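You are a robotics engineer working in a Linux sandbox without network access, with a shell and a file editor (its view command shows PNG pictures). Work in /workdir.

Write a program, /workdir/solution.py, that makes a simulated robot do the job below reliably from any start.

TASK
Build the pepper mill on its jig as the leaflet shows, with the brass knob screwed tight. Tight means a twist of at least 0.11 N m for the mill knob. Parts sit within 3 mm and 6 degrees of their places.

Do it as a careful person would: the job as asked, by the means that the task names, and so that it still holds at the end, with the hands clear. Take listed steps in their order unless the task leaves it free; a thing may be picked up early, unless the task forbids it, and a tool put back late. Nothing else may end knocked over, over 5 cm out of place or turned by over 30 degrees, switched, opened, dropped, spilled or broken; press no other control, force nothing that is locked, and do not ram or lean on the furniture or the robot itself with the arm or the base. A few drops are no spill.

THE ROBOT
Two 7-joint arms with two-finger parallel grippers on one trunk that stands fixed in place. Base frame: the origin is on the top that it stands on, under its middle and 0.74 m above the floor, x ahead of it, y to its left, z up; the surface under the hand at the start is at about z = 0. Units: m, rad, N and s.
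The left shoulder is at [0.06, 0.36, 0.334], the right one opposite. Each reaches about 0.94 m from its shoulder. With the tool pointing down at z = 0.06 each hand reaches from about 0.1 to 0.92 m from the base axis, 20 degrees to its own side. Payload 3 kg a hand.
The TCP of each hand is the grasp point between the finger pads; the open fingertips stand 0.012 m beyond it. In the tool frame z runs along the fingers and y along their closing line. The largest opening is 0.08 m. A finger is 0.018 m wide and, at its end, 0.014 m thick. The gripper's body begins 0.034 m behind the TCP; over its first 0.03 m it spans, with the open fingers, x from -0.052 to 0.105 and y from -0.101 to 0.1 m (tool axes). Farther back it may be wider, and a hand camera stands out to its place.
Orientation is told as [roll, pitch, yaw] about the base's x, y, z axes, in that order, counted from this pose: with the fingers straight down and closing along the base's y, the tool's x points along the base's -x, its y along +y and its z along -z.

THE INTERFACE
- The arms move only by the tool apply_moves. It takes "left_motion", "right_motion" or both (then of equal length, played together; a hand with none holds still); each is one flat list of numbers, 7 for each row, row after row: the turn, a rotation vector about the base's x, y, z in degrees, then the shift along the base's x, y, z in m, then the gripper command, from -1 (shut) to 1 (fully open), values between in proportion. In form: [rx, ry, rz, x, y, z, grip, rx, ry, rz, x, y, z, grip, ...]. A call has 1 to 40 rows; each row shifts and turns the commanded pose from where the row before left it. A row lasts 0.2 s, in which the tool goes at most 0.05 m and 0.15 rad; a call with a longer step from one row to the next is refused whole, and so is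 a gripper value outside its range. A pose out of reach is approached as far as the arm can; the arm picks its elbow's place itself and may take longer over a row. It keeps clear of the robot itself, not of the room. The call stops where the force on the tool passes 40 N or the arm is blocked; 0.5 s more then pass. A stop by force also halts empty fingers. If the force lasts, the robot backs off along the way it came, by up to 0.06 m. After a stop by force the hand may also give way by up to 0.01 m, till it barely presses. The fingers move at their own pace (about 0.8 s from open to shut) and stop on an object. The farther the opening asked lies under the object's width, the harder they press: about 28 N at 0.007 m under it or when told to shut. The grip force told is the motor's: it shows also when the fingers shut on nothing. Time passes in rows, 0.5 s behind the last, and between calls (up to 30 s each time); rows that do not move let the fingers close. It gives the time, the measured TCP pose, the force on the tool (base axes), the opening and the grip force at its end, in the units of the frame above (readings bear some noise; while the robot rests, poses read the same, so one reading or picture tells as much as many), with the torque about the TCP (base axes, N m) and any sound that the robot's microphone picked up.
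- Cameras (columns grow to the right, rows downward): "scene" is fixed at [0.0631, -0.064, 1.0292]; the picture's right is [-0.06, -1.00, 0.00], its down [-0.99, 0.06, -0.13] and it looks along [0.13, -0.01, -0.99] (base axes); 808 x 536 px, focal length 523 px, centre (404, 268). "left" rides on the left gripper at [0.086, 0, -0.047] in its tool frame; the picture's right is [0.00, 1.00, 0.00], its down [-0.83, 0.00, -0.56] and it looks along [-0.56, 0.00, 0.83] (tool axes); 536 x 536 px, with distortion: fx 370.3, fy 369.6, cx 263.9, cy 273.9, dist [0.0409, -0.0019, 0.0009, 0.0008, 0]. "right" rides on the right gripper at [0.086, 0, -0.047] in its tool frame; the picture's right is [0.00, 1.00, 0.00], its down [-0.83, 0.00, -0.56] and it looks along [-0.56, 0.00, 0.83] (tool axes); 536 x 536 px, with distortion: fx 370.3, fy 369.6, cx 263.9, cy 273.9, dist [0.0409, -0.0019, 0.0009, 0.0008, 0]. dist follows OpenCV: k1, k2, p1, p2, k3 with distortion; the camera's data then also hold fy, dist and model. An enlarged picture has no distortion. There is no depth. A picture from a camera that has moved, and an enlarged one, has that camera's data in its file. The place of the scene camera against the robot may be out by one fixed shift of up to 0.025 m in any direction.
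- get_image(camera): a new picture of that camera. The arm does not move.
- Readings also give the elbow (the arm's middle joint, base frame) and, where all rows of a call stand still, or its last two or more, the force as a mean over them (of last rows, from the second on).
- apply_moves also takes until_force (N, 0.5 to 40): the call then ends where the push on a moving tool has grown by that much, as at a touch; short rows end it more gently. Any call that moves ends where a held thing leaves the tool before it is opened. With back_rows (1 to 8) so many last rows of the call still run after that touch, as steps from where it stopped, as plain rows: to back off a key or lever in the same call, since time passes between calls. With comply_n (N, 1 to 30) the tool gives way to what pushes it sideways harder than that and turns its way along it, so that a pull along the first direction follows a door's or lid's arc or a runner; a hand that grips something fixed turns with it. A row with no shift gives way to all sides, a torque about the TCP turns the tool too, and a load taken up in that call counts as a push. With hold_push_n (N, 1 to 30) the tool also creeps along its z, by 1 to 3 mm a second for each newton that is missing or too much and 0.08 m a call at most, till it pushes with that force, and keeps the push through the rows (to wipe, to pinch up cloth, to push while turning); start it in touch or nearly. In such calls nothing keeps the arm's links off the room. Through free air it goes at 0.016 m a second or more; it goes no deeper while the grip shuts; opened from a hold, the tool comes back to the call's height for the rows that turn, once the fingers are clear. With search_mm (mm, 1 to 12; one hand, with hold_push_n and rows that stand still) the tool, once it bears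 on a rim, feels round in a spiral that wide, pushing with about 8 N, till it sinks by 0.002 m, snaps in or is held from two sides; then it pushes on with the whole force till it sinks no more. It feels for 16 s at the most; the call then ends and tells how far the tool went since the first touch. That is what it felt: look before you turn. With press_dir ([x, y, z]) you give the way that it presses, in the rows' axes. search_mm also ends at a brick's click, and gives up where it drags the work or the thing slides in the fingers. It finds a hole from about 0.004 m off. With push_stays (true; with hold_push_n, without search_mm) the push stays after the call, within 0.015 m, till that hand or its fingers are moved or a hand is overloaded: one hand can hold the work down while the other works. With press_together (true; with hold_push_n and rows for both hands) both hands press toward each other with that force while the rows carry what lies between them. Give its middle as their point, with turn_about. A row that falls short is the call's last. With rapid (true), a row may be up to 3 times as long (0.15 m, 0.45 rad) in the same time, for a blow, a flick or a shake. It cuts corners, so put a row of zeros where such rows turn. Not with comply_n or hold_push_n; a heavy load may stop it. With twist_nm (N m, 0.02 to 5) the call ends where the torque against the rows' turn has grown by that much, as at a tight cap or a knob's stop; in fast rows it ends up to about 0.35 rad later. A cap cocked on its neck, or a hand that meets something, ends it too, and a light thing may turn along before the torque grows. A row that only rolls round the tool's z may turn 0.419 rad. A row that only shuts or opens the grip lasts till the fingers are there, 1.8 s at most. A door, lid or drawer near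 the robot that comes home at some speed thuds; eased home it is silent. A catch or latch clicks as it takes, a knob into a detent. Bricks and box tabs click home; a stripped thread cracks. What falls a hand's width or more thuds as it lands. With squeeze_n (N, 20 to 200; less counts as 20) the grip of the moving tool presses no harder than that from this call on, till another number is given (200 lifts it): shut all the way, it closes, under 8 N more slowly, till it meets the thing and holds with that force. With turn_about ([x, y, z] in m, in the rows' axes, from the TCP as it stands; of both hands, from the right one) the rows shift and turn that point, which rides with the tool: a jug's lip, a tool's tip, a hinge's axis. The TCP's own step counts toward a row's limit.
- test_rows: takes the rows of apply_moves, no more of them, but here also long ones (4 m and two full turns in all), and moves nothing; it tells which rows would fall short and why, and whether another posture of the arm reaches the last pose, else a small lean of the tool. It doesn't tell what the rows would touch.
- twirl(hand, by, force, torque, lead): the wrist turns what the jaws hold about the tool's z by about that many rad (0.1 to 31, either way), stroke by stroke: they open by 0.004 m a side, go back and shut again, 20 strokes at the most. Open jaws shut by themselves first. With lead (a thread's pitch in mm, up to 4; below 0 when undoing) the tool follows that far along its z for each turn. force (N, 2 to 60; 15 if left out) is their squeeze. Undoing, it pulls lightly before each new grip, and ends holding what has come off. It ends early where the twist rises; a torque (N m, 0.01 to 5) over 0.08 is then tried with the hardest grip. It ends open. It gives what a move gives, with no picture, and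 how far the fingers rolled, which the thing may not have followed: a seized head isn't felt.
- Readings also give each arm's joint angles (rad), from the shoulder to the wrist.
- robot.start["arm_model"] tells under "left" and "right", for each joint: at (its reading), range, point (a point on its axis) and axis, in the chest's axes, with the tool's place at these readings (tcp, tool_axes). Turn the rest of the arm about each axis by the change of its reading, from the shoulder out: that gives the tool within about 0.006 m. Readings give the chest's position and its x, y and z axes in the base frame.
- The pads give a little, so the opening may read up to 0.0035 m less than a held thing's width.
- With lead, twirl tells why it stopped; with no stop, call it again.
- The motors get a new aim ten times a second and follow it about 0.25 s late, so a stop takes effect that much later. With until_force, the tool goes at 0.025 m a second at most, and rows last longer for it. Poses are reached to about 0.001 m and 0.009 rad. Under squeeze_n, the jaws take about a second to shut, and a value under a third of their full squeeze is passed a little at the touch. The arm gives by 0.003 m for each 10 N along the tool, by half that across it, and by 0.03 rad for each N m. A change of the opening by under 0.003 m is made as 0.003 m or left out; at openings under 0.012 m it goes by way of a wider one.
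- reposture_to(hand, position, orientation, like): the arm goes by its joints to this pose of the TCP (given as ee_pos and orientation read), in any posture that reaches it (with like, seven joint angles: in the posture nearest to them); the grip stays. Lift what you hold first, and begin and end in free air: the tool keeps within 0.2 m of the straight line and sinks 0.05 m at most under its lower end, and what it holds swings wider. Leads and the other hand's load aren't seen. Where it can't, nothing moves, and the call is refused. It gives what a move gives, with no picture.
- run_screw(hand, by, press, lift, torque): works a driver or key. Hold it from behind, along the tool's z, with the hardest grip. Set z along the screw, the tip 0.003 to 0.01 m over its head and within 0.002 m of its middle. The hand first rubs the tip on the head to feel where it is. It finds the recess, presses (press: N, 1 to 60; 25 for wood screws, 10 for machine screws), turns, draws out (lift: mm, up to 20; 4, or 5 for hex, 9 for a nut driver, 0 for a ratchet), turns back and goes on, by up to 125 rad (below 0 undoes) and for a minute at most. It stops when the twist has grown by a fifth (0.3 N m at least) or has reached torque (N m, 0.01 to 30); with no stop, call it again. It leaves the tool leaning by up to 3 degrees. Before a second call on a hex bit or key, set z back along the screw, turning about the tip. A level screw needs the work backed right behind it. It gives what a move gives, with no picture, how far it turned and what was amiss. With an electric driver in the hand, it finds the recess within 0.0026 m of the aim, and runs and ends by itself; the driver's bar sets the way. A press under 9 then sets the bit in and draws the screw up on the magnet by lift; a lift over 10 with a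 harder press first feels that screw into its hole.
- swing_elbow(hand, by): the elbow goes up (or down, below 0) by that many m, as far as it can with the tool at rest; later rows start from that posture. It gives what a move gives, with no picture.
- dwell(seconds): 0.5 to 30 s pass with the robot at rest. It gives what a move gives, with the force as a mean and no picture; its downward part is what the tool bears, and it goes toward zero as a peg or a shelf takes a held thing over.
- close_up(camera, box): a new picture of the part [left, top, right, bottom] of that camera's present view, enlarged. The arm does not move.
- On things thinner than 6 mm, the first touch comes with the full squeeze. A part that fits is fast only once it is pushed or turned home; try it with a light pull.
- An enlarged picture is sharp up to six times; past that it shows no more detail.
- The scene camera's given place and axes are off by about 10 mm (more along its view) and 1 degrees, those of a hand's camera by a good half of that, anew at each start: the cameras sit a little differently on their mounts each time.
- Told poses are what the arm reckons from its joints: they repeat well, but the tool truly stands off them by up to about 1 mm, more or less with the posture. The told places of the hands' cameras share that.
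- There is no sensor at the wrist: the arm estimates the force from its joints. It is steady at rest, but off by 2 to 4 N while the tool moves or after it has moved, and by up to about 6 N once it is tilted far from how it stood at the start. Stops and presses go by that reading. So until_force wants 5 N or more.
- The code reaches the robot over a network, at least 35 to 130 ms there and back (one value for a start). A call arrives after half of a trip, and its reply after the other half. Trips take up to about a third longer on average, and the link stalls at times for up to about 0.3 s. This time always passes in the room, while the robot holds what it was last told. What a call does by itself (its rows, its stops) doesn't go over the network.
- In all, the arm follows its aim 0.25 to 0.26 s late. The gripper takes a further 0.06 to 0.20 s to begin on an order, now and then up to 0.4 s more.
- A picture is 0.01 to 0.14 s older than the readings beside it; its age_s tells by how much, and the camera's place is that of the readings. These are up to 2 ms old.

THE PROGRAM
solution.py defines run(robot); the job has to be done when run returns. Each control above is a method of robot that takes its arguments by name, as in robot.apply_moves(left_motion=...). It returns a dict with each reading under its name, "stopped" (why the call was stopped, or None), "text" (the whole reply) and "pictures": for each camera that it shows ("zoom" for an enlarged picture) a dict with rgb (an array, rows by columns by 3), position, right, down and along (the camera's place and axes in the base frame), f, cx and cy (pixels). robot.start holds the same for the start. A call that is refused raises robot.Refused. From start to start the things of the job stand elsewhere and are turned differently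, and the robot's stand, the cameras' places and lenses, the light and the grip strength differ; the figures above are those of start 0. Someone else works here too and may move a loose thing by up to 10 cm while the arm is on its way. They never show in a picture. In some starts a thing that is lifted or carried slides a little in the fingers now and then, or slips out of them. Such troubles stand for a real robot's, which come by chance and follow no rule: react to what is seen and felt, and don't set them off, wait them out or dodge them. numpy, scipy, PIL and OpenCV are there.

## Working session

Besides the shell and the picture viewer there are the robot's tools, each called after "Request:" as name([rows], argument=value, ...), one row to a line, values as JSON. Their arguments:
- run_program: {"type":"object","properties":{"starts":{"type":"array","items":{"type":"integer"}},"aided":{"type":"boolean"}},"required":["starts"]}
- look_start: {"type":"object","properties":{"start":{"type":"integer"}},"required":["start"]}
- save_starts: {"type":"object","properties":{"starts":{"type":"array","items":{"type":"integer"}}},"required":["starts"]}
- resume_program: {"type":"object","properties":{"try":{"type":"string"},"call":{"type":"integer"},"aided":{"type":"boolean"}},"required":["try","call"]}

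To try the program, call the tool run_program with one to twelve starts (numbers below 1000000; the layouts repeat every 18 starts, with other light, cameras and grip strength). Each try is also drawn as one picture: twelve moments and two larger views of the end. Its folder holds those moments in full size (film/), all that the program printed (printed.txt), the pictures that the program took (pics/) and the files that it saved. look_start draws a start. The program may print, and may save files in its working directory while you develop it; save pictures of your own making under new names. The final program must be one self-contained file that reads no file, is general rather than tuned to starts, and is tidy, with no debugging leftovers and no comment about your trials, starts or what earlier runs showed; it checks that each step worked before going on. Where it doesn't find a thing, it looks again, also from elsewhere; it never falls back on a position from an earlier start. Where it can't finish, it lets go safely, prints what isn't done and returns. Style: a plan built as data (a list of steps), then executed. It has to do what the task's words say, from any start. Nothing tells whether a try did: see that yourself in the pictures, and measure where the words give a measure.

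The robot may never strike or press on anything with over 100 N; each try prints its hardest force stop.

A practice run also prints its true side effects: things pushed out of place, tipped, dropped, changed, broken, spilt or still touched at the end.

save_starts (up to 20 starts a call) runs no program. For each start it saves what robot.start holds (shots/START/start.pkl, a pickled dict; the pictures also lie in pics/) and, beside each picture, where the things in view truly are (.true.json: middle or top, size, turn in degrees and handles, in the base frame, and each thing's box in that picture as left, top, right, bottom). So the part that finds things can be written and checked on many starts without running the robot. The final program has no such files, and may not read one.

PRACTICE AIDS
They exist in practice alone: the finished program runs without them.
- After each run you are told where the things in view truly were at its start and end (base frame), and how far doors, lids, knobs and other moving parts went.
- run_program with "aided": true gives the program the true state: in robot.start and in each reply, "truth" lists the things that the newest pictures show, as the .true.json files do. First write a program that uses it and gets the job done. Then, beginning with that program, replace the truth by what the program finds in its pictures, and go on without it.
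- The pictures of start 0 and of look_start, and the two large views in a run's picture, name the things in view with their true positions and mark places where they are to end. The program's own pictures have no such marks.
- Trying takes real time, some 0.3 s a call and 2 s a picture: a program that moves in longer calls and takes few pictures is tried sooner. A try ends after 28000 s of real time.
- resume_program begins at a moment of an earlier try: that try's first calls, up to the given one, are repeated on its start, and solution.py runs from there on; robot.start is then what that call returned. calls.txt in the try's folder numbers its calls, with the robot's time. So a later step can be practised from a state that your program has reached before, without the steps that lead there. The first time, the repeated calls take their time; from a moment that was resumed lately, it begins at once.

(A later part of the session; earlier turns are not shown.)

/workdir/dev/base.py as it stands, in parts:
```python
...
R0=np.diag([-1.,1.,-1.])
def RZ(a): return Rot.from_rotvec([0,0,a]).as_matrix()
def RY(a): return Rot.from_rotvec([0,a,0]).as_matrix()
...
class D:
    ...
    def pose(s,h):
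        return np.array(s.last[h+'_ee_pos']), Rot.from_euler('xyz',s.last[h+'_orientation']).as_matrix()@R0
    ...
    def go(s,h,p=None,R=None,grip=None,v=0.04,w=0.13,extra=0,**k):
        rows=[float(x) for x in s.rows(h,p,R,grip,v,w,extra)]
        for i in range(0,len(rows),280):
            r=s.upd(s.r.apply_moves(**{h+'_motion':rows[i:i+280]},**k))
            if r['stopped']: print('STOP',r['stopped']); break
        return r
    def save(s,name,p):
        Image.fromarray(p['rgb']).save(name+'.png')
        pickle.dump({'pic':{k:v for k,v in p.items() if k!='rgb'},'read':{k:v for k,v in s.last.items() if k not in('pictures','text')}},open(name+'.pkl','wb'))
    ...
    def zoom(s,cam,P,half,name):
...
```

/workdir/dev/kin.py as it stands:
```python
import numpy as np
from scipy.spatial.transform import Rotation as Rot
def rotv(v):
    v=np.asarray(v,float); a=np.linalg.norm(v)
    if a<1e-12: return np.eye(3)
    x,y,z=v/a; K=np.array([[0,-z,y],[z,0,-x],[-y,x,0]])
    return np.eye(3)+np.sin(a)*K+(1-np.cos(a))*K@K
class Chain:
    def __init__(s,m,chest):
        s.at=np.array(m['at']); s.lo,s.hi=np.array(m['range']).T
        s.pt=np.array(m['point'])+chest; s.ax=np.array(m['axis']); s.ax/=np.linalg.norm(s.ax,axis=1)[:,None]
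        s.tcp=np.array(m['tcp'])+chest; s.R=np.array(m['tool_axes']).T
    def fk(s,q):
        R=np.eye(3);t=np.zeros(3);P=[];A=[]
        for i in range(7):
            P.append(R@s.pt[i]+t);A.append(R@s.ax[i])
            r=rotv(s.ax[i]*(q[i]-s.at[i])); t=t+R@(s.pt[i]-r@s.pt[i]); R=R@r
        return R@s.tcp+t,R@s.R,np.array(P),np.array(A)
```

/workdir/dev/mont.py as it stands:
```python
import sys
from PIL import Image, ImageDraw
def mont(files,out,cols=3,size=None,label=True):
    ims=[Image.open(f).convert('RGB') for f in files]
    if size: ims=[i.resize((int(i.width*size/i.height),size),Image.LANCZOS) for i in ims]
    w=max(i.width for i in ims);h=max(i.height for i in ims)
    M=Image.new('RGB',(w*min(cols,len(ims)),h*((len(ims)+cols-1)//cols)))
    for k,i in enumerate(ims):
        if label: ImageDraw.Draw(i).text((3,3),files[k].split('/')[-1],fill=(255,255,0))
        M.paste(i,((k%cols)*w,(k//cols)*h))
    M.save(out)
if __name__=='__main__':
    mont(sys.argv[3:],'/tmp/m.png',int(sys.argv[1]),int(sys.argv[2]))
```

Request:
run_program(starts=[11,5], aided=true)

```text
start 11: the program ran to its end; ended at 205 s after 130 calls; force stops 0; side effects: none; picture: runs/004_start11/film.png
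truly, at the start (base frame, m): mill shaft middle [0.42, 0.31, 0.086], turned -90.0 degrees; grinding cone middle [0.339, 0.134, 0.009], turned -171.0 degrees; grinding ring middle [0.437, -0.127, 0.009], turned -130.0 degrees; spring middle [0.244, 0.267, 0.007], turned -140.0 degrees; guide bush middle [0.126, -0.141, 0.005], turned -132.0 degrees; mill foot middle [0.464, -0.334, 0.03], turned 30.0 degrees; mill body middle [0.491, 0.277, 0.03], turned 131.0 degrees; mill head middle [0.285, -0.14, 0.019], turned 143.0 degrees; drive plate middle [0.417, 0.163, 0.004], turned -159.0 degrees; mill knob middle [0.451, -0.02, 0.01], turned -27.0 degrees; mill leaflet middle [0.623, -0.014, 0.133], turned -89.0 degrees
truly, at the end (base frame, m): mill shaft middle [0.42, 0.31, 0.086], turned -90.0 degrees; grinding cone middle [0.339, 0.133, 0.009], turned -170.0 degrees; spring middle [0.244, 0.267, 0.007], turned -140.0 degrees; guide bush middle [0.126, -0.141, 0.005], turned -132.0 degrees; mill foot middle [0.463, -0.333, 0.03], turned 29.0 degrees; mill body middle [0.491, 0.277, 0.03], turned 131.0 degrees; mill head middle [0.285, -0.14, 0.019], turned 143.0 degrees; drive plate middle [0.417, 0.163, 0.004], turned -159.0 degrees; mill knob middle [0.451, -0.02, 0.01], turned -28.0 degrees; mill leaflet middle [0.623, -0.014, 0.133], turned -89.0 degrees
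grinding ring 0.0372 28.7 [0.4371, -0.1275, 0.0124]
mill foot 0.0536 28.5 [0.4644, -0.3338, 0.0386]
mill head 0.0536 28.5 [0.2855, -0.1402, 0.0177]
mill knob 0.0212 27.5 [0.4513, -0.0203, 0.0135]
grinding cone 0.023 27.7 [0.3393, 0.1338, 0.0138]

start 5: the program ran to its end; ended at 118 s after 73 calls; force stops 0; side effects: none; picture: runs/004_start5/film.png
truly, at the start (base frame, m): mill shaft middle [0.42, 0.31, 0.086], turned -90.0 degrees; grinding cone middle [0.202, -0.095, 0.009], turned -64.0 degrees; grinding ring middle [0.266, -0.281, 0.009], turned 161.0 degrees; spring middle [0.307, 0.246, 0.007], turned -148.0 degrees; guide bush middle [0.59, -0.288, 0.005], turned -74.0 degrees; mill foot middle [0.444, 0.13, 0.03], turned -71.0 degrees; mill body middle [0.328, 0.177, 0.03], turned -17.0 degrees; mill head middle [0.445, -0.113, 0.019], turned -177.0 degrees; drive plate middle [0.281, 0.308, 0.004], turned 108.0 degrees; mill knob middle [0.184, -0.032, 0.01], turned -70.0 degrees; mill leaflet middle [0.629, 0.02, 0.133], turned -90.0 degrees
truly, at the end (base frame, m): mill shaft middle [0.42, 0.31, 0.086], turned -90.0 degrees; grinding cone middle [0.202, -0.095, 0.009], turned -64.0 degrees; grinding ring middle [0.266, -0.281, 0.009], turned 161.0 degrees; spring middle [0.307, 0.246, 0.007], turned -148.0 degrees; mill foot middle [0.444, 0.13, 0.03], turned -71.0 degrees; mill body middle [0.334, 0.176, 0.03], turned -11.0 degrees; drive plate middle [0.281, 0.309, 0.004], turned 108.0 degrees; mill knob middle [0.184, -0.032, 0.01], turned -70.0 degrees
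guide bush 0.025 28.6 [0.5902, -0.2881, 0.0133]
STOP stopped in row 10 (right hand): the held thing left the tool; the commanded pose is now the measured one
mill body 0.0476 26.4 [0.3281, 0.1773, 0.0504]
drive plate 0.0289 25.8 [0.2811, 0.3076, 0.0124]
```

```bash
cd /workdir/runs/004_start11; python3 ../../dev/mont.py 4 380 hand0_f.png hand1_f.png hand0_z.png hand1_z.png hand2_z.png hand3_z.png own_f.png own_z.png; cp /tmp/m.png /tmp/m1.png; cd ..; A=004_start11; B=004_start5; python3 ../dev/mont.py 4 380 $A/{ring,foot,head,knob,cone}_{side,under}_z.png $B/{body,plate,bush}_{side,under}_z.png; cat $B/calls.txt | head -30 | tr '\n' ';'
```

```text
1 1.4 s apply_moves;2 3.5 s apply_moves;3 6.8 s apply_moves;4 9.3 s apply_moves;5 11.2 s apply_moves;6 11.3 s get_image;7 11.5 s close_up;8 13.7 s apply_moves;9 17.2 s apply_moves;10 20.1 s apply_moves;11 23.6 s apply_moves;12 25.2 s apply_moves;13 25.2 s get_image;14 25.4 s close_up;15 25.7 s get_image;16 25.9 s close_up;17 29.1 s apply_moves;18 29.1 s get_image;19 29.4 s close_up;20 32.1 s apply_moves;21 34.8 s apply_moves;22 36.8 s apply_moves;23 38.3 s apply_moves;24 40.3 s apply_moves;25 42.4 s apply_moves;26 44.9 s apply_moves;27 48.2 s apply_moves;28 49.8 s apply_moves;29 49.8 s get_image;30 50.1 s close_up;
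```

View /tmp/m1.png

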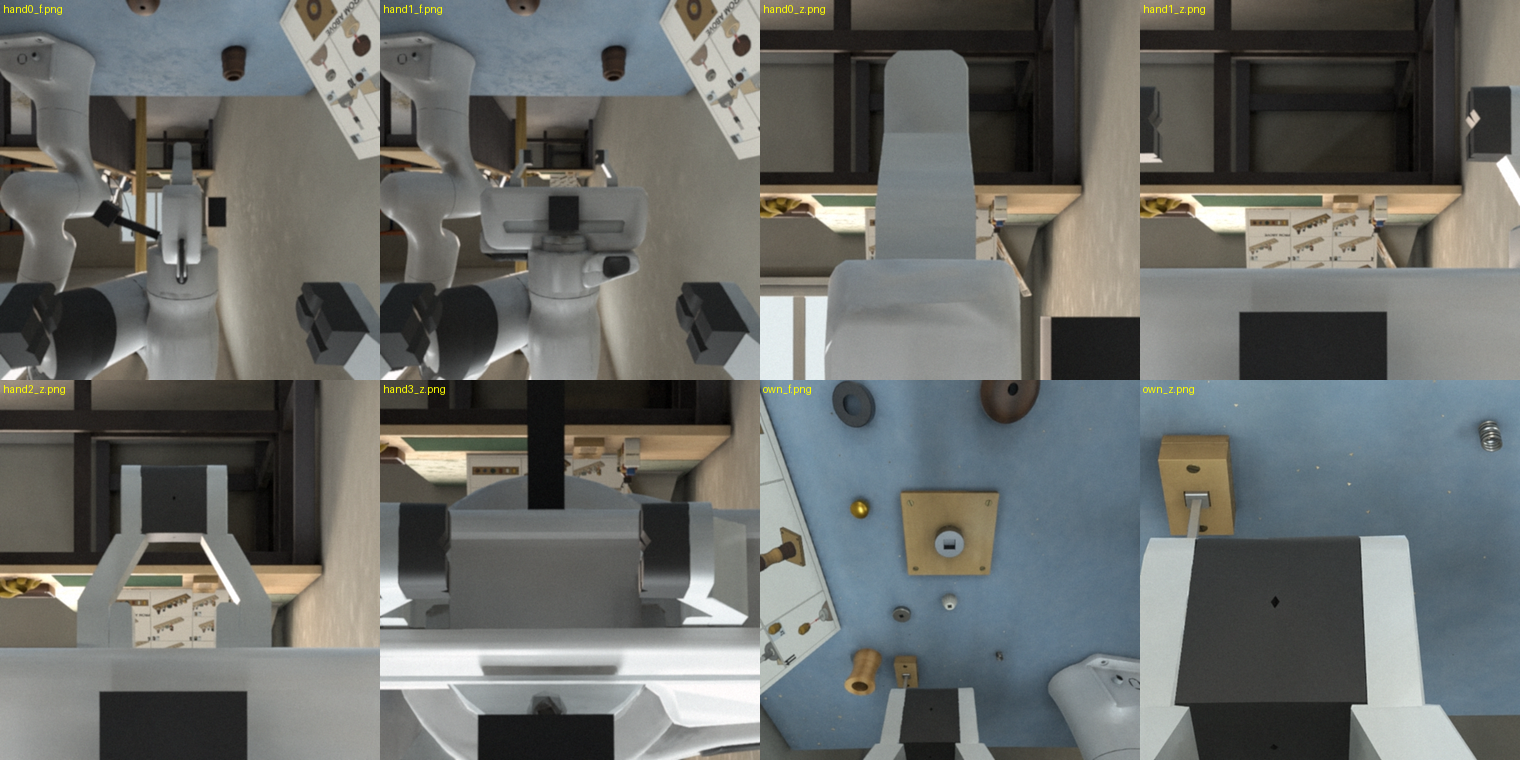

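View /tmp/m.png

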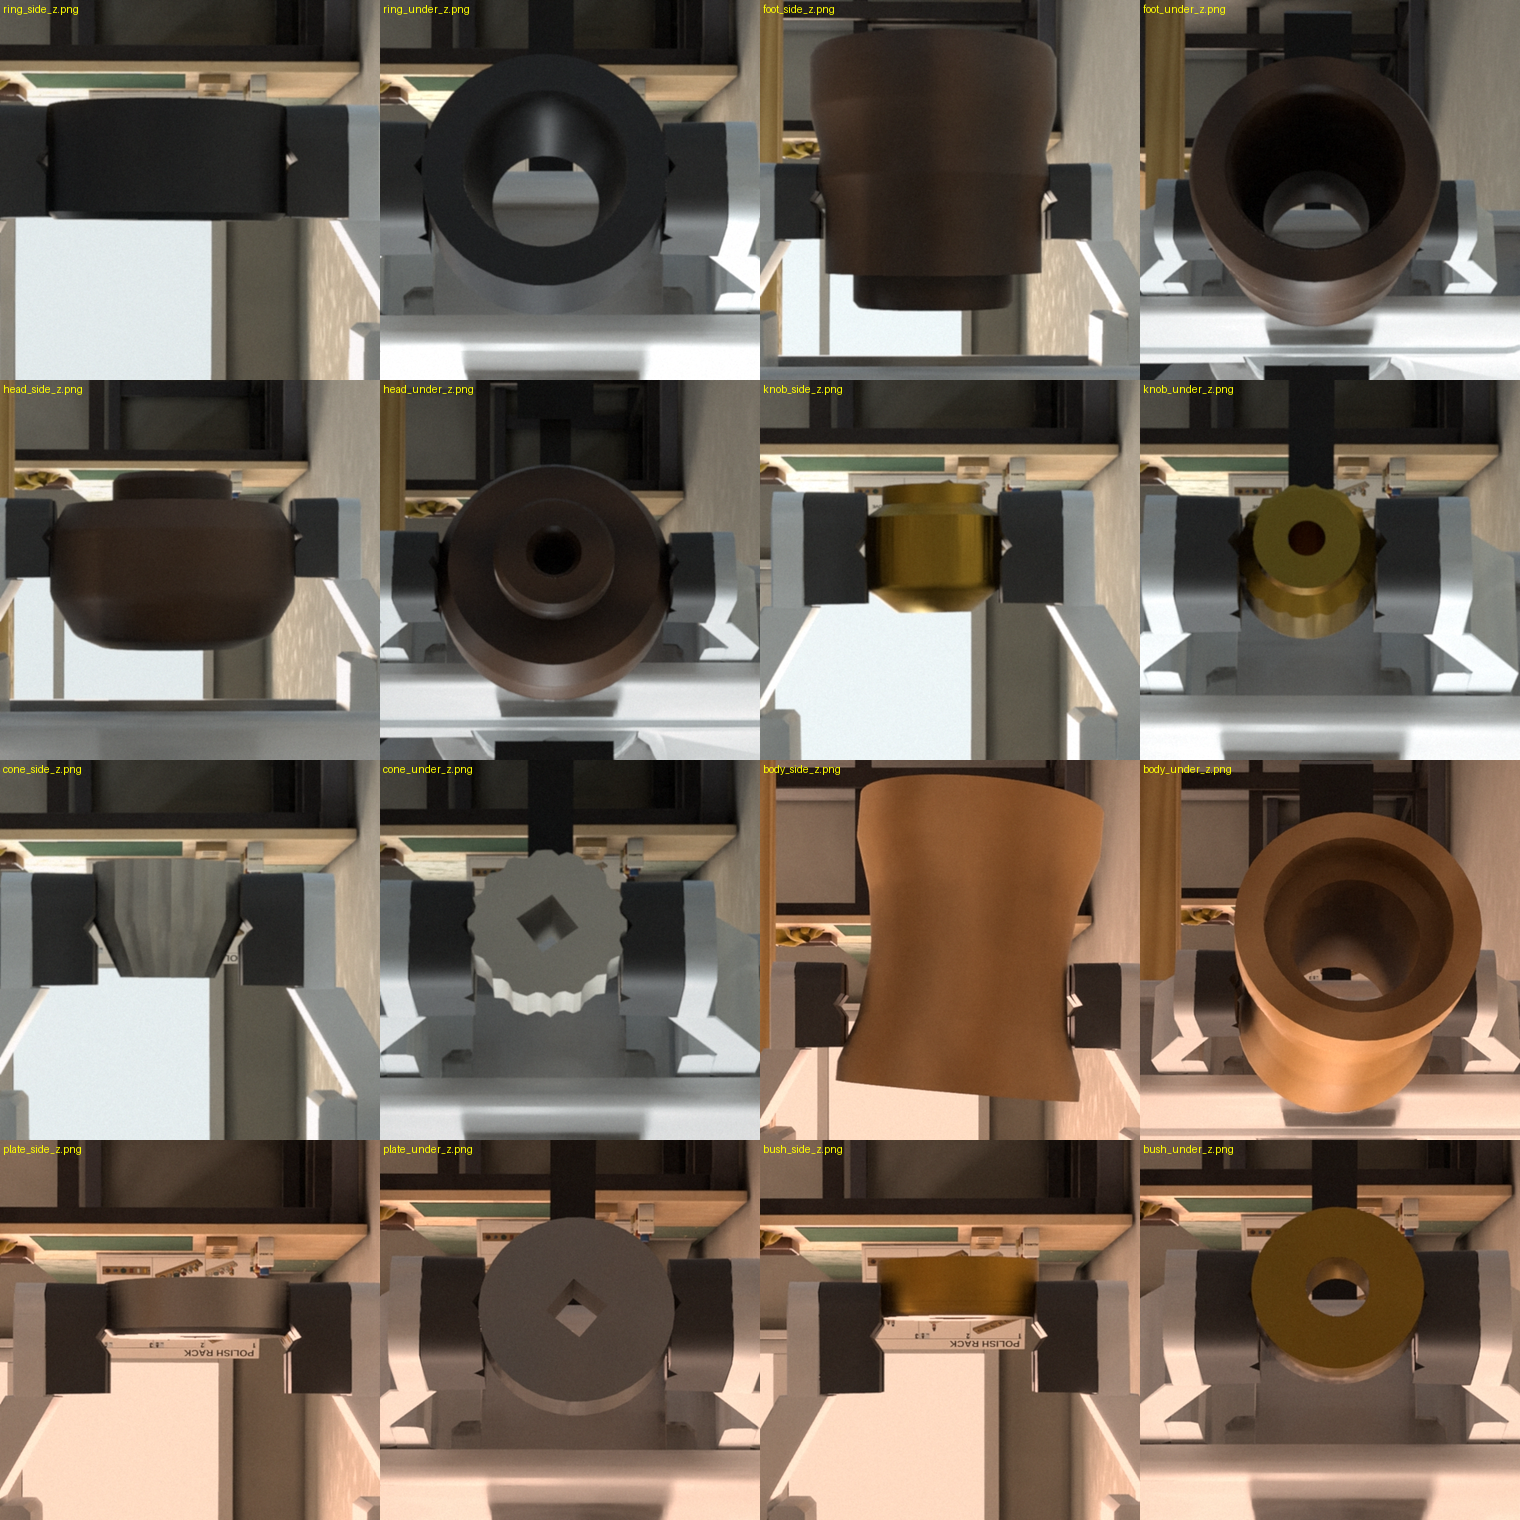

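```bash
cd /workdir/runs/004_start5; sed -n 17,30p calls.txt; python3 - <<'E'
from PIL import Image
im=Image.open('film.png'); print(im.size)
im.resize((im.width*1100//im.width,im.height*1100//im.width)).save('/tmp/m1.png')
import pickle
for n in ['body_top_f','plate_under_f']:
    r=pickle.load(open(n+'.pkl','rb'))['read']; print(list(r.keys())[17:]); print([ (t['name'],t['centre'],t['tilt']) for t in r['truth']])
E
cd ..;A=004_start11; B=004_start5; python3 ../dev/mont.py 4 300 $A/{ring,foot,head,knob,cone}_own_z.png $B/{body,plate,bush}_own_z.png  $A/{foot,head}_top_z.png $B/{body,plate}_top_z.png
```

```text
17 29.1 s apply_moves
18 29.1 s get_image
19 29.4 s close_up
20 32.1 s apply_moves
21 34.8 s apply_moves
22 36.8 s apply_moves
23 38.3 s apply_moves
24 40.3 s apply_moves
25 42.4 s apply_moves
26 44.9 s apply_moves
27 48.2 s apply_moves
28 49.8 s apply_moves
29 49.8 s get_image
30 50.1 s close_up
(1280, 1000)
['right_elbow', 'chest position', 'chest axes', 'truth', 'arm_model', "left joints allow a turn about the tool's z of", "right joints allow a turn about the tool's z of", 'taken', '5.76 times; it has an f, cx and cy of its own', 'left_mean force', 'right_mean force', '3.30 times; it has an f, cx and cy of its own', '5.95 times; it has an f, cx and cy of its own', 'heard', 'stopped in row 10 (right hand)']
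[('mill shaft', [0.42, 0.31, 0.086], 0), ('grinding cone', [0.202, -0.095, 0.009], 0), ('grinding ring', [0.266, -0.281, 0.009], 0), ('spring', [0.307, 0.246, 0.007], 0), ('guide bush', [0.518, -0.208, 0.005], 0), ('mill foot', [0.444, 0.13, 0.03], 0), ('mill body', [0.328, 0.177, 0.03], 0), ('mill head', [0.445, -0.113, 0.019], 0), ('drive plate', [0.281, 0.308, 0.004], 0), ('mill knob', [0.184, -0.032, 0.01], 0), ('mill leaflet', [0.631, 0.026, 0.133], 0)]
['right_elbow', 'chest position', 'chest axes', 'truth', 'arm_model', "left joints allow a turn about the tool's z of", "right joints allow a turn about the tool's z of", 'taken', '5.76 times; it has an f, cx and cy of its own', 'left_mean force', 'right_mean force', '3.30 times; it has an f, cx and cy of its own', '5.95 times; it has an f, cx and cy of its own', 'heard', 'stopped in row 10 (right hand)', '2.58 times; it has an f, cx and cy of its own', '1.83 times; it has an f, cx and cy of its own', '4.54 times; it has an f, cx and cy of its own', '3.88 times; it has an f, cx and cy of its own', '5.01 times; it has an f, cx and cy of its own', '2.86 times; it has an f, cx and cy of its own']
[('mill shaft', [0.42, 0.31, 0.086], 0), ('grinding cone', [0.202, -0.095, 0.009], 0), ('grinding ring', [0.266, -0.281, 0.009], 0), ('spring', [0.307, 0.246, 0.007], 0), ('guide bush', [0.518, -0.208, 0.005], 0), ('mill foot', [0.444, 0.13, 0.03], 0), ('mill body', [0.334, 0.176, 0.03], 0), ('mill head', [0.445, -0.113, 0.019], 0), ('drive plate', [0.35, -0.042, 0.328], 72), ('mill knob', [0.184, -0.032, 0.01], 0), ('mill leaflet', [0.631, 0.026, 0.133], 0)]
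```

View /tmp/m1.png

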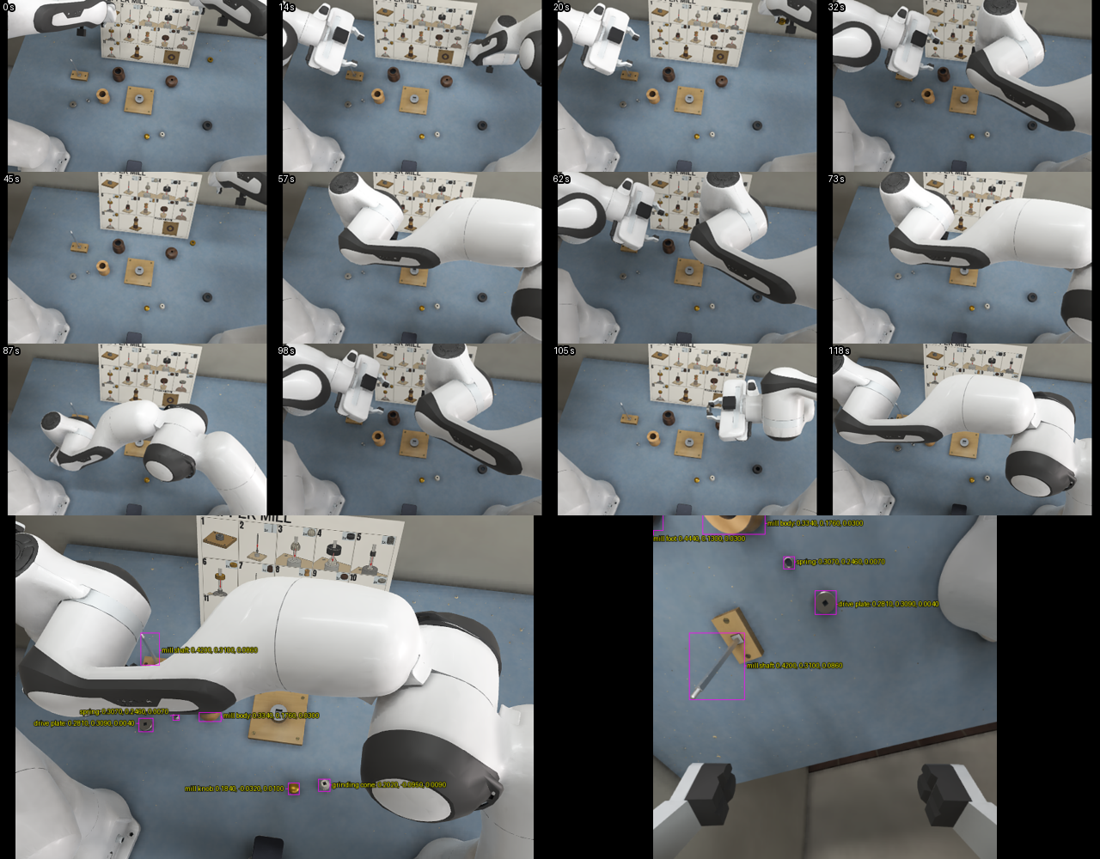

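View /tmp/m.png

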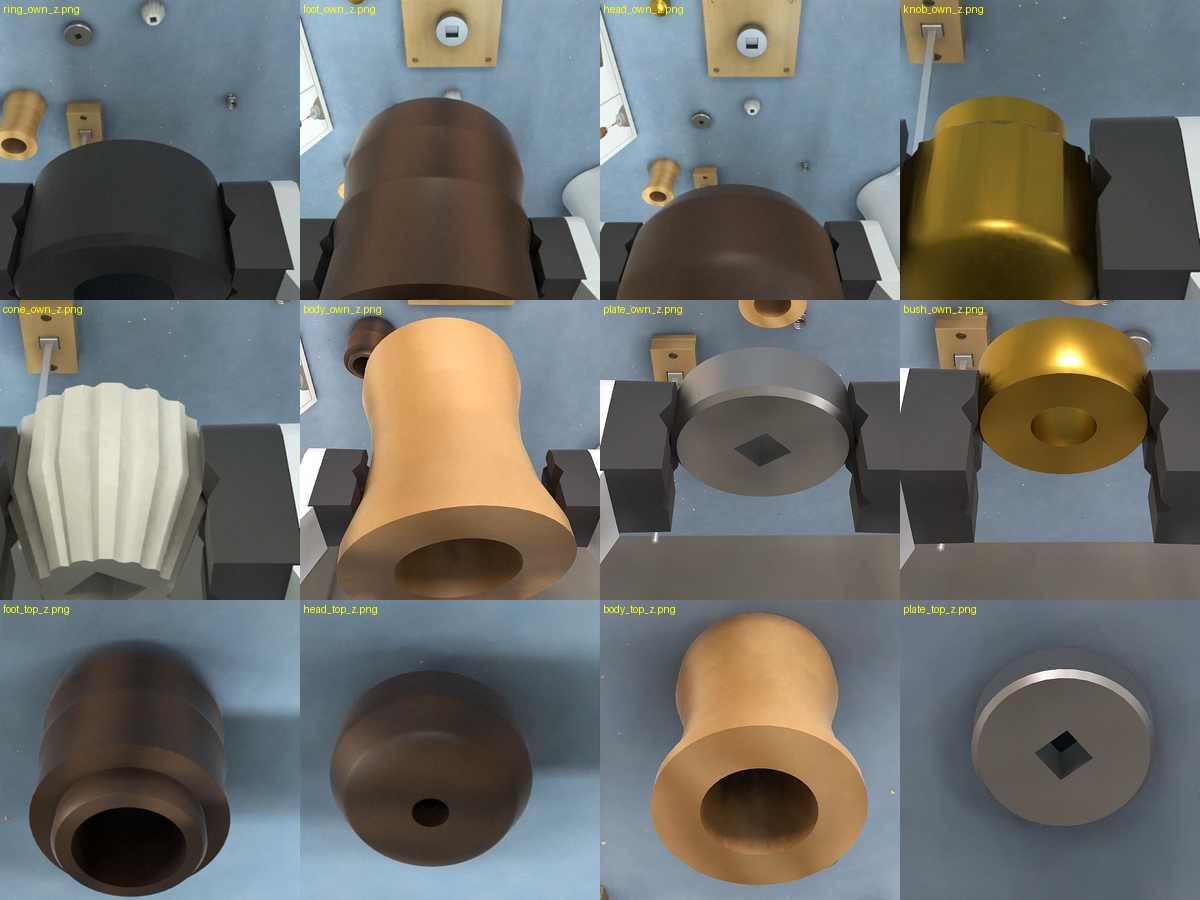

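```bash
cd /workdir/dev; cat > e3.py <<'E'
def run(robot):
    d=D(robot); T=dict(d.truth)
    J=np.array([T['mill shaft']['centre'][0]-.09,T['mill shaft']['centre'][1]-.28,0.03])
    d.go('left',[0.42,0.4,0.36],R0); d.go('right',[0.42,-0.35,0.36],R0)
    k=0
    for h,y0 in (('right',0.6),('left',-0.6)):
        d.go(h,J+[0,0,.3],RZ(y0)@R0)
        for (yaw,pit,dp) in [(0,0,(0,0,.14)),(0,0,(0,0,.14)),(0,0,(0,0,.14)),(0,0,(0.002,0,.14)),(0,0,(0,0.002,.14)),(1.2,0,(0,0,.14)),(-1.2,0,(0,0,.14)),(-1.2,0,(0,0,.06)),(0,0,(0,0,.06)),(1.2,0,(0,0,.06)),(0,0,(0.03,0.03,.1)),(0,0,(-0.02,-0.03,.1)),(0,0.4,(0,0,.1)),(0,-0.3,(0,0,.1))]:
            r=d.go(h,J+dp,RZ(y0+yaw)@RY(pit)@R0,extra=2,grip=-1)
            r2=robot.get_image(camera=h)
            print(h,k,r[h+'_ee_pos'],r[h+'_orientation'],r2['pictures'][h]['position'],r[h+'_joint angles'])
            if k==0: print(r2['text'])
            d.save(f'c{k}_f',r2['pictures'][h])
            p=d.zoom(h,J,.03,f'c{k}_z'); print('      ',p['position'],p['along'])
            k+=1
        p,R=d.pose(h); d.zoom(h,p+R@[.009,0,0],.012,f'{h}_closed')
        d.go(h,J+[0,0,.3],RZ(y0)@R0,grip=1,extra=3)
        d.go(h,[0.42,0.35*np.sign(-y0),0.36],R0)
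E
cat base.py e3.py > ../solution.py
```

```text
(no output)
```

Request:
run_program(starts=[14], aided=true)

```text
start 14: the program ran to its end; ended at 97 s after 94 calls; force stops 0; side effects: none; picture: runs/005_start14/film.png
truly, at the start (base frame, m): mill shaft middle [0.42, 0.36, 0.086], turned -90.0 degrees; grinding cone middle [0.179, 0.12, 0.009], turned 159.0 degrees; grinding ring middle [0.362, -0.064, 0.009], turned -131.0 degrees; spring middle [0.241, 0.099, 0.007], turned 16.0 degrees; guide bush middle [0.289, -0.107, 0.005], turned -1.0 degrees; mill foot middle [0.223, 0.034, 0.03], turned -148.0 degrees; mill body middle [0.286, 0.293, 0.03], turned -75.0 degrees; mill head middle [0.183, -0.328, 0.019], turned 150.0 degrees; drive plate middle [0.264, 0.403, 0.004], turned -45.0 degrees; mill knob middle [0.123, -0.114, 0.01], turned -8.0 degrees; mill leaflet middle [0.596, -0.049, 0.133], turned -83.0 degrees
truly, at the end (base frame, m): mill shaft middle [0.42, 0.36, 0.086], turned -90.0 degrees; grinding cone middle [0.179, 0.12, 0.009], turned 159.0 degrees; grinding ring middle [0.362, -0.064, 0.009], turned -131.0 degrees; spring middle [0.241, 0.099, 0.007], turned 16.0 degrees; guide bush middle [0.289, -0.107, 0.005], turned -1.0 degrees; mill foot middle [0.223, 0.034, 0.03], turned -148.0 degrees; mill body middle [0.286, 0.293, 0.03], turned -75.0 degrees; mill head middle [0.183, -0.328, 0.019], turned 150.0 degrees; drive plate middle [0.264, 0.403, 0.004], turned -45.0 degrees; mill knob middle [0.123, -0.114, 0.01], turned -8.0 degrees; mill leaflet middle [0.596, -0.049, 0.133], turned -83.0 degrees
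213, 0.681, 2.747, 0.257, 0.576, 0.021]
       [0.2592 0.1286 0.2178] [ 0.4619 -0.3178 -0.8281]
left 15 [0.3301, 0.0801, 0.1703] [0.004, -0.003, -0.597] [0.2587 0.1285 0.2173] [0.162, -0.215, 0.686, 2.751, 0.246, 0.571, 0.031]
       [0.2587 0.1285 0.2173] [ 0.4685 -0.3152 -0.8253]
left 16 [0.3303, 0.08, 0.1698] [-0.005, 0.002, -0.596] [0.2595 0.1286 0.2172] [0.164, -0.211, 0.681, 2.747, 0.255, 0.574, 0.021]
       [0.2595 0.1286 0.2171] [ 0.462 -0.318 -0.828]
left 17 [0.3318, 0.08, 0.1697] [0.003, -0.003, -0.604] [0.2608 0.1289 0.2164] [0.159, -0.208, 0.686, 2.747, 0.239, 0.567, 0.026]
       [0.2608 0.1289 0.2164] [ 0.4667 -0.3182 -0.8251]
left 18 [0.3306, 0.0815, 0.1706] [0.0, 0.009, -0.604] [0.26   0.1303 0.2185] [0.162, -0.213, 0.679, 2.745, 0.246, 0.586, 0.019]
       [0.26   0.1303 0.2184] [ 0.4571 -0.3145 -0.832 ]
left 19 [0.3295, 0.0798, 0.1695] [0.0, -0.004, 0.604] [0.2583 0.0313 0.2164] [-0.037, -0.257, 0.904, 2.744, 0.361, 0.588, 1.152]
       [0.2583 0.0313 0.2164] [ 0.4654  0.321  -0.8248]
left 20 [0.3295, 0.0797, 0.1695] [-0.004, -0.002, -1.801] [0.3489 0.1634 0.2164] [0.335, -0.188, 0.499, 2.751, 0.175, 0.564, -1.122]
       [0.3489 0.1634 0.2164] [-0.1306 -0.5481 -0.8262]
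left 21 [0.3303, 0.08, 0.0898] [0.005, 0.004, -1.803] [0.3493 0.1638 0.1375] [0.279, 0.106, 0.483, 2.754, -0.194, 0.295, -0.857]
       [0.3493 0.1638 0.1375] [-0.1239 -0.5445 -0.8296]
left 22 [0.33, 0.0801, 0.0895] [-0.002, -0.005, -0.597] [0.2586 0.1289 0.1362] [0.426, 0.099, 0.349, 2.759, -0.117, 0.284, 0.29]
       [0.2586 0.1289 0.1362] [ 0.4676 -0.3196 -0.8241]
left 23 [0.3302, 0.08, 0.0902] [0.004, -0.002, 0.595] [0.2586 0.0321 0.1374] [0.564, 0.094, 0.223, 2.754, -0.077, 0.3, 1.456]
       [0.2586 0.0322 0.1374] [ 0.4643  0.3192 -0.8261]
left 24 [0.36, 0.1101, 0.1306] [0.0, 0.003, -0.599] [0.2893 0.1587 0.1781] [0.463, -0.044, 0.237, 2.756, 0.028, 0.431, 0.075]
       [0.2892 0.1586 0.1781] [ 0.462  -0.3145 -0.8293]
left 25 [0.3099, 0.0496, 0.1306] [0.0, 0.003, -0.599] [0.239  0.0981 0.178 ] [0.553, -0.024, 0.344, 2.731, 0.023, 0.436, 0.278]
       [0.239  0.0982 0.178 ] [ 0.4619 -0.3149 -0.8292]
left 26 [0.3302, 0.0802, 0.1295] [-0.003, 0.402, -0.602] [0.2802 0.1146 0.2064] [0.492, 0.115, 0.281, 2.484, 0.049, 0.944, 0.14]
       [0.2802 0.1145 0.2064] [ 0.1584 -0.1121 -0.981 ]
left 27 [0.3297, 0.0805, 0.1304] [-0.003, -0.304, -0.592] [0.2496 0.1343 0.1496] [-0.002, -0.051, 0.67, 2.89, -0.709, -0.016, 0.789]
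       [0.2496 0.1343 0.1496] [ 0.65   -0.4384 -0.6208]
```

```bash
cd /workdir/runs/005_start14; head -34 printed.txt | cut -c1-200; python3 ../../dev/mont.py 4 300 c{0,5,6,7,8,10,12}_z.png right_closed.png
```

```text
right 0 [0.3299, 0.0793, 0.1703] [-0.002, -0.002, 0.602] [0.2597 0.0305 0.2174] [0.421, 0.185, 0.593, 2.337, -0.173, 0.656, 0.541]
taken
       [0.2597 0.0304 0.2174] [ 0.4642  0.3197 -0.826 ]
right 1 [0.3305, 0.0797, 0.1703] [0.005, -0.002, 0.597] [0.2601 0.0308 0.2172] [0.419, 0.187, 0.593, 2.337, -0.166, 0.651, 0.539]
       [0.2601 0.0308 0.2172] [ 0.4642  0.3211 -0.8255]
right 2 [0.3296, 0.0796, 0.1703] [-0.003, -0.002, 0.597] [0.2591 0.0308 0.2174] [0.422, 0.187, 0.592, 2.337, -0.176, 0.658, 0.55]
       [0.2591 0.0308 0.2174] [ 0.4675  0.3146 -0.8261]
right 3 [0.3319, 0.0801, 0.1697] [0.003, 0.003, 0.604] [0.2624 0.0311 0.2172] [0.417, 0.194, 0.592, 2.33, -0.169, 0.66, 0.532]
       [0.2624 0.0311 0.2171] [ 0.4586  0.3204 -0.8288]
right 4 [0.3301, 0.082, 0.1695] [0.003, 0.003, 0.604] [0.2605 0.0331 0.2172] [0.422, 0.197, 0.593, 2.327, -0.171, 0.661, 0.539]
       [0.2605 0.0331 0.2172] [ 0.4589  0.3201 -0.8288]
right 5 [0.3301, 0.0807, 0.1705] [-0.002, -0.002, 1.795] [ 0.3499 -0.0033  0.2176] [0.278, 0.211, 0.737, 2.332, -0.232, 0.663, -0.611]
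       [ 0.3499 -0.0033  0.2177] [-0.1239  0.5502 -0.8258]
right 6 [0.3302, 0.0801, 0.1711] [0.0, -0.005, -0.599] [0.2597 0.1283 0.2178] [0.574, 0.171, 0.442, 2.335, -0.129, 0.656, 1.712]
       [0.2596 0.1283 0.2178] [ 0.4685 -0.3188 -0.8239]
right 7 [0.3298, 0.0798, 0.0899] [-0.001, 0.002, -0.6] [0.2598 0.1277 0.1372] [0.628, 0.368, 0.363, 2.332, -0.274, 0.48, 1.813]
       [0.2598 0.1277 0.1373] [ 0.4619 -0.3166 -0.8285]
right 8 [0.3296, 0.0801, 0.0899] [-0.003, 0.002, 0.597] [0.2594 0.0318 0.1374] [0.387, 0.421, 0.59, 2.316, -0.478, 0.524, 0.763]
       [0.2594 0.0318 0.1374] [ 0.4653  0.3125 -0.8281]
right 9 [0.3299, 0.0801, 0.0902] [0.0, 0.0, 1.803] [ 0.3501 -0.0036  0.1374] [0.155, 0.513, 0.81, 2.297, -0.693, 0.588, -0.302]
       [ 0.3501 -0.0036  0.1374] [-0.1298  0.5473 -0.8267]
right 10 [0.3601, 0.1101, 0.1298] [0.002, 0.0, 0.598] [0.2898 0.0613 0.177 ] [0.363, 0.421, 0.634, 2.182, -0.407, 0.654, 0.682]
       [0.2898 0.0612 0.177 ] [ 0.4628  0.3186 -0.8273]
right 11 [0.3097, 0.0496, 0.1302] [0.002, 0.0, 0.598] [0.2396 0.0009 0.1776] [0.271, 0.222, 0.719, 2.463, -0.288, 0.531, 0.63]
       [0.2396 0.0009 0.1776] [ 0.4631  0.3185 -0.8271]
right 12 [0.3299, 0.0799, 0.1293] [0.0, 0.401, 0.601] [0.2808 0.0457 0.2064] [0.286, 0.52, 0.724, 2.039, -0.206, 1.091, 0.538]
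       [0.2808 0.0456 0.2064] [ 0.1611  0.1104 -0.9807]
right 13 [0.3295, 0.0802, 0.1304] [-0.002, -0.302, 0.604] [0.2516 0.0255 0.1499] [0.51, 0.248, 0.435, 2.452, -0.864, 0.26, 1.131]
       [0.2516 0.0254 0.1499] [ 0.6447  0.4447 -0.6219]
left 14 [0.3302, 0.0801, 0.1703] [-0.005, 0.002, -0.597] [0.2591 0.1286 0.2177] [0.164, -0.213, 0.681, 2.747, 0.257, 0.576, 0.021]
       [0.2592 0.1286 0.2178] [ 0.4619 -0.3178 -0.8281]
left 15 [0.3301, 0.0801, 0.1703] [0.004, -0.003, -0.597] [0.2587 0.1285 0.2173] [0.162, -0.215, 0.686, 2.751, 0.246, 0.571, 0.031]
       [0.2587 0.1285 0.2173] [ 0.4685 -0.3152 -0.8253]
left 16 [0.3303, 0.08, 0.1698] [-0.005, 0.002, -0.596] [0.2595 0.1286 0.2172] [0.164, -0.211, 0.681, 2.747, 0.255, 0.574, 0.021]
```

View /tmp/m.png

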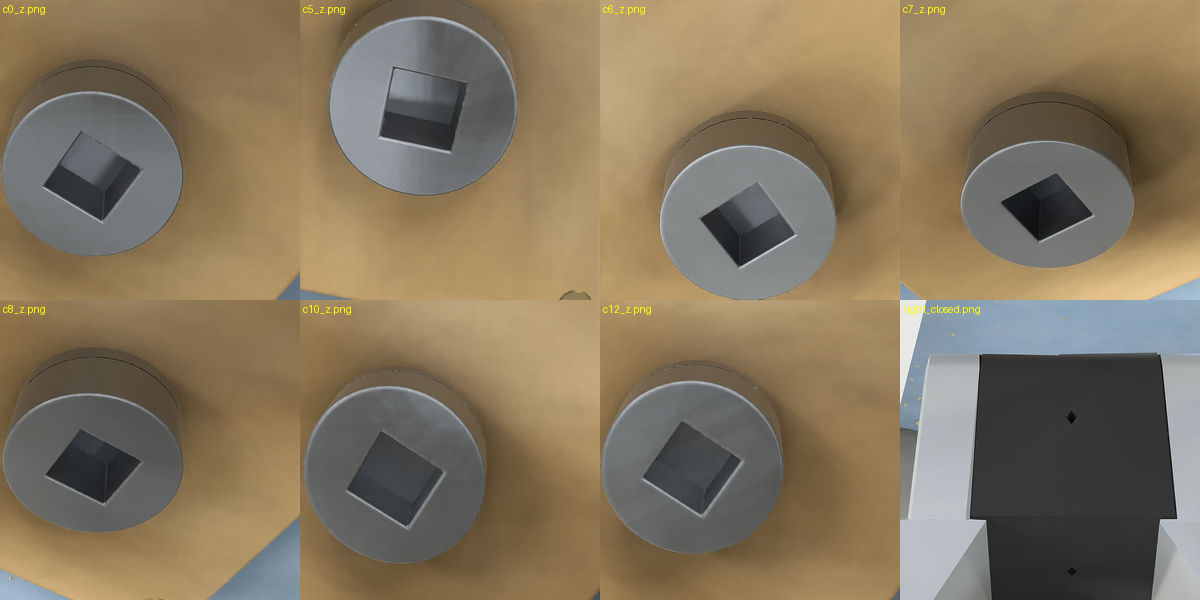

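```bash
cd /workdir/dev; cat > vis0.py <<'E'
import numpy as np, cv2, pickle
from PIL import Image
from scipy.optimize import least_squares
from scipy.spatial.transform import Rotation as Rot
from kin import rotv
np.set_printoptions(precision=4,suppress=True,linewidth=160)
R0=np.diag([-1.,1,-1])
MP=np.array([.086,0,-.047]); a=np.arctan2(.5625,.8268); MA=np.array([[0,1,0],[-np.cos(a),0,-np.sin(a)],[-np.sin(a),0,np.cos(a)]])
def load(name):
    d=pickle.load(open(name+'.pkl','rb')); p=d['pic']; p['rgb']=np.array(Image.open(name+'.png').convert('RGB')); return p,d['read']
def orth(A):
    u,_,v=np.linalg.svd(A); return u@v
class V:
    def __init__(s,p):
        s.rgb=p['rgb']; s.o=np.array(p['position']); s.A=orth(np.array([p['right'],p['down'],p['along']])); s.f=p['f']; s.c=np.array([p['cx'],p['cy']]); s.b={}
    def proj(s,P,o=None,A=None):
        q=(P-(s.o if o is None else o))@(s.A if A is None else A).T; return s.c+s.f*q[...,:2]/q[...,2:]
    def onz(s,uv,z):
        d=np.append((np.array(uv)-s.c)/s.f,1)@s.A; return s.o+d*(z-s.o[2])/d[2]
    def blur(s,g):
        if g not in s.b: s.b[g]=cv2.GaussianBlur(np.sqrt(s.rgb.astype(np.float32))*16,(0,0),g)
        return s.b[g]
    def edges(s,uv,n,w,g=1.0):
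        t=np.arange(-w,w+.01,.5); P=(uv[:,None]+t[None,:,None]*n[:,None]).astype(np.float32)
        I=cv2.remap(s.blur(g),P[...,0],P[...,1],cv2.INTER_LINEAR,borderMode=cv2.BORDER_REPLICATE)
        G=np.linalg.norm(I[:,2:]-I[:,:-2],axis=2); t=t[1:-1]
        k=np.clip(np.argmax(G*np.exp(-.5*(t/w)**2),1),1,len(t)-2); i=np.arange(len(k)); a,b,c=G[i,k-1],G[i,k],G[i,k+1]
        d=t[k]+.5*np.clip(.5*(a-c)/np.minimum(a-2*b+c,-1e-6),-1,1)
        H,W=s.rgb.shape[:2]; ok=(uv[:,0]>2)&(uv[:,0]<W-3)&(uv[:,1]>2)&(uv[:,1]<H-3)
        return d,b*ok
def circle(c,r,n=60):
    t=np.linspace(0,2*np.pi,n,endpoint=False); return c+r*np.c_[np.cos(t),np.sin(t),0*t],np.c_[-np.sin(t),np.cos(t),0*t]
def square(c,h,yaw,n=12):
    P=[];T=[]
    for k in range(4):
        a=yaw+k*np.pi/2; u=np.array([np.cos(a),np.sin(a),0]); v=np.array([-u[1],u[0],0])
        P+= [c+h*u+h*t*v for t in np.linspace(-.85,.85,n)]; T+=[v]*n
    return np.array(P),np.array(T)
def normals(v,P,T,o=None,A=None):
    uv=v.proj(P,o,A); t=v.proj(P+T*1e-4,o,A)-uv; t/=np.linalg.norm(t,axis=1)[:,None]; return uv,np.c_[t[:,1],-t[:,0]]
E
cat > a1.py <<'E'
from vis0 import *
D='../runs/005_start14/'
def jig(x,g):
    c=np.array([x[0],x[1],x[2]]); a,b=circle(c,g[0]),square(c,g[1],x[3]); return np.r_[a[0],b[0]],np.r_[a[1],b[1]]
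for h,ks in(('right',range(14)),('left',range(14,28))):
  vs=[];rs=[];E=[]
  for k in ks:
    p,r=load(D+f'c{k}_z'); v=V(p); vs.append(v); rs.append(r)
    I=cv2.GaussianBlur(v.rgb,(0,0),2).astype(int); m=((I[...,2]-I[...,0]>-4)).astype(np.uint8)
    n,l,st,ce=cv2.connectedComponentsWithStats(m); j=1+np.argmax(st[1:,4]); c=v.onz(ce[j],.028)
    x=np.array([*c,0.0,0.018,.0075]); best=None
    def sc(y):
        x[3]=y; uv,n=normals(v,*jig(x,x[4:])); return v.edges(uv,n,8,2)[1][60:].sum()
    x[3]=max(np.arange(-.2,.2,.04),key=sc)
    for w in(20,12,6,3):
        uv,n=normals(v,*jig(x,x[4:])); d,s=v.edges(uv,n,w); e=uv+d[:,None]*n; ok=s>2
        def res(y):
            xx=np.r_[y[:2],x[2],y[2:]]; return (((v.proj(jig(xx,xx[4:])[0])-e)*n).sum(1))[ok]
        y=least_squares(res,x[[0,1,3,4,5]],loss='cauchy',f_scale=max(w/6,.7),x_scale=[1e-3,1e-3,.1,1e-3,1e-3]).x; x[[0,1,3,4,5]]=y
    E.append((e[ok],n[ok],ok)); 
    #print(k,x,np.median(abs(res(y))))
  for src in ('cam','ee'):
    T=[]
    for v,r in zip(vs,rs):
        if src=='cam': R=v.A.T@MA; T.append((v.o-R@MP,R))
        else: T.append((np.array(r[h+'_ee_pos']),Rot.from_euler('xyz',r[h+'_orientation']).as_matrix()@R0))
    def res(z,split=False):
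        P=jig(z[6:10],z[10:12])[0]; out=[]
        for v,(p,R),(e,n,ok) in zip(vs,T,E):
            o=p+R@(MP+z[:3]); A=MA@rotv(z[3:6]).T@R.T
            d=((v.proj(P,o,A)[ok]-e)*n).sum(1)*np.linalg.norm(o-P[0])/v.f*1000
            out.append(np.linalg.lstsq(n,d,rcond=None)[0] if split else d)
        return np.array(out) if split else np.concatenate(out)
    z=least_squares(res,np.r_[np.zeros(6),x],loss='soft_l1',f_scale=.3,x_scale='jac').x
    print(h,src,'cam mm',z[:3]*1000,'deg',np.degrees(z[3:6]),'jig',z[6:9]*1000,np.degrees(z[9]),z[10:]*1000); print(res(z,True).T.round(2))
E
python3 a1.py
```

```text
right cam cam mm [ 5.4044 -1.634  -2.8323] deg [ 0.0329 -0.1688  0.0061] jig [340.6666  69.6188  29.7235] -0.0369539286498636 [18.854   7.4171]
[[-0.05  0.04  0.14  0.    0.01  0.01 -0.15  0.1   0.14 -0.17 -0.11 -0.05 -0.02  0.14]
 [-0.08  0.26  0.11  0.   -0.08 -0.02 -0.01  0.15 -0.08  0.01  0.01  0.01 -0.1  -0.14]]
right ee cam mm [ 5.6591 -1.8347 -3.4305] deg [ 0.0377 -0.1954 -0.0867] jig [340.1204  69.8026  29.4614] -0.006854594854662749 [18.9435  7.448 ]
[[ 0.35  0.08 -0.23  0.02  0.12 -0.15 -0.09 -0.   -0.01  0.09 -0.12 -0.07 -0.04  0.06]
 [-0.18  0.13 -0.21  0.11  0.13 -0.03 -0.05  0.06 -0.12 -0.07 -0.14 -0.07  0.16  0.19]]
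left cam cam mm [ 1.3548  2.2703 -0.0208] deg [ 0.0923 -0.3206 -0.2126] jig [339.4788  70.4124  29.3502] 0.1401879386794785 [18.7952  7.4361]
[[ 0.1   0.07 -0.04  0.05 -0.15  0.01 -0.01 -0.02  0.01  0.04 -0.16 -0.12  0.17 -0.01]
 [ 0.01  0.11 -0.16  0.2   0.15 -0.13 -0.03  0.   -0.02  0.1  -0.12  0.04 -0.05 -0.06]]
left ee cam mm [ 1.1698  2.3061 -0.7007] deg [ 0.0633 -0.3639 -0.2179] jig [339.8215  70.1693  30.1501] 0.1252425582049948 [18.7757  7.4305]
[[ 0.11 -0.15  0.14  0.1  -0.09 -0.01  0.11 -0.15  0.06  0.39 -0.07  0.01 -0.2  -0.11]
 [ 0.16  0.15  0.04  0.21 -0.02 -0.25 -0.15 -0.05  0.01  0.17  0.01 -0.11 -0.03 -0.04]]
```

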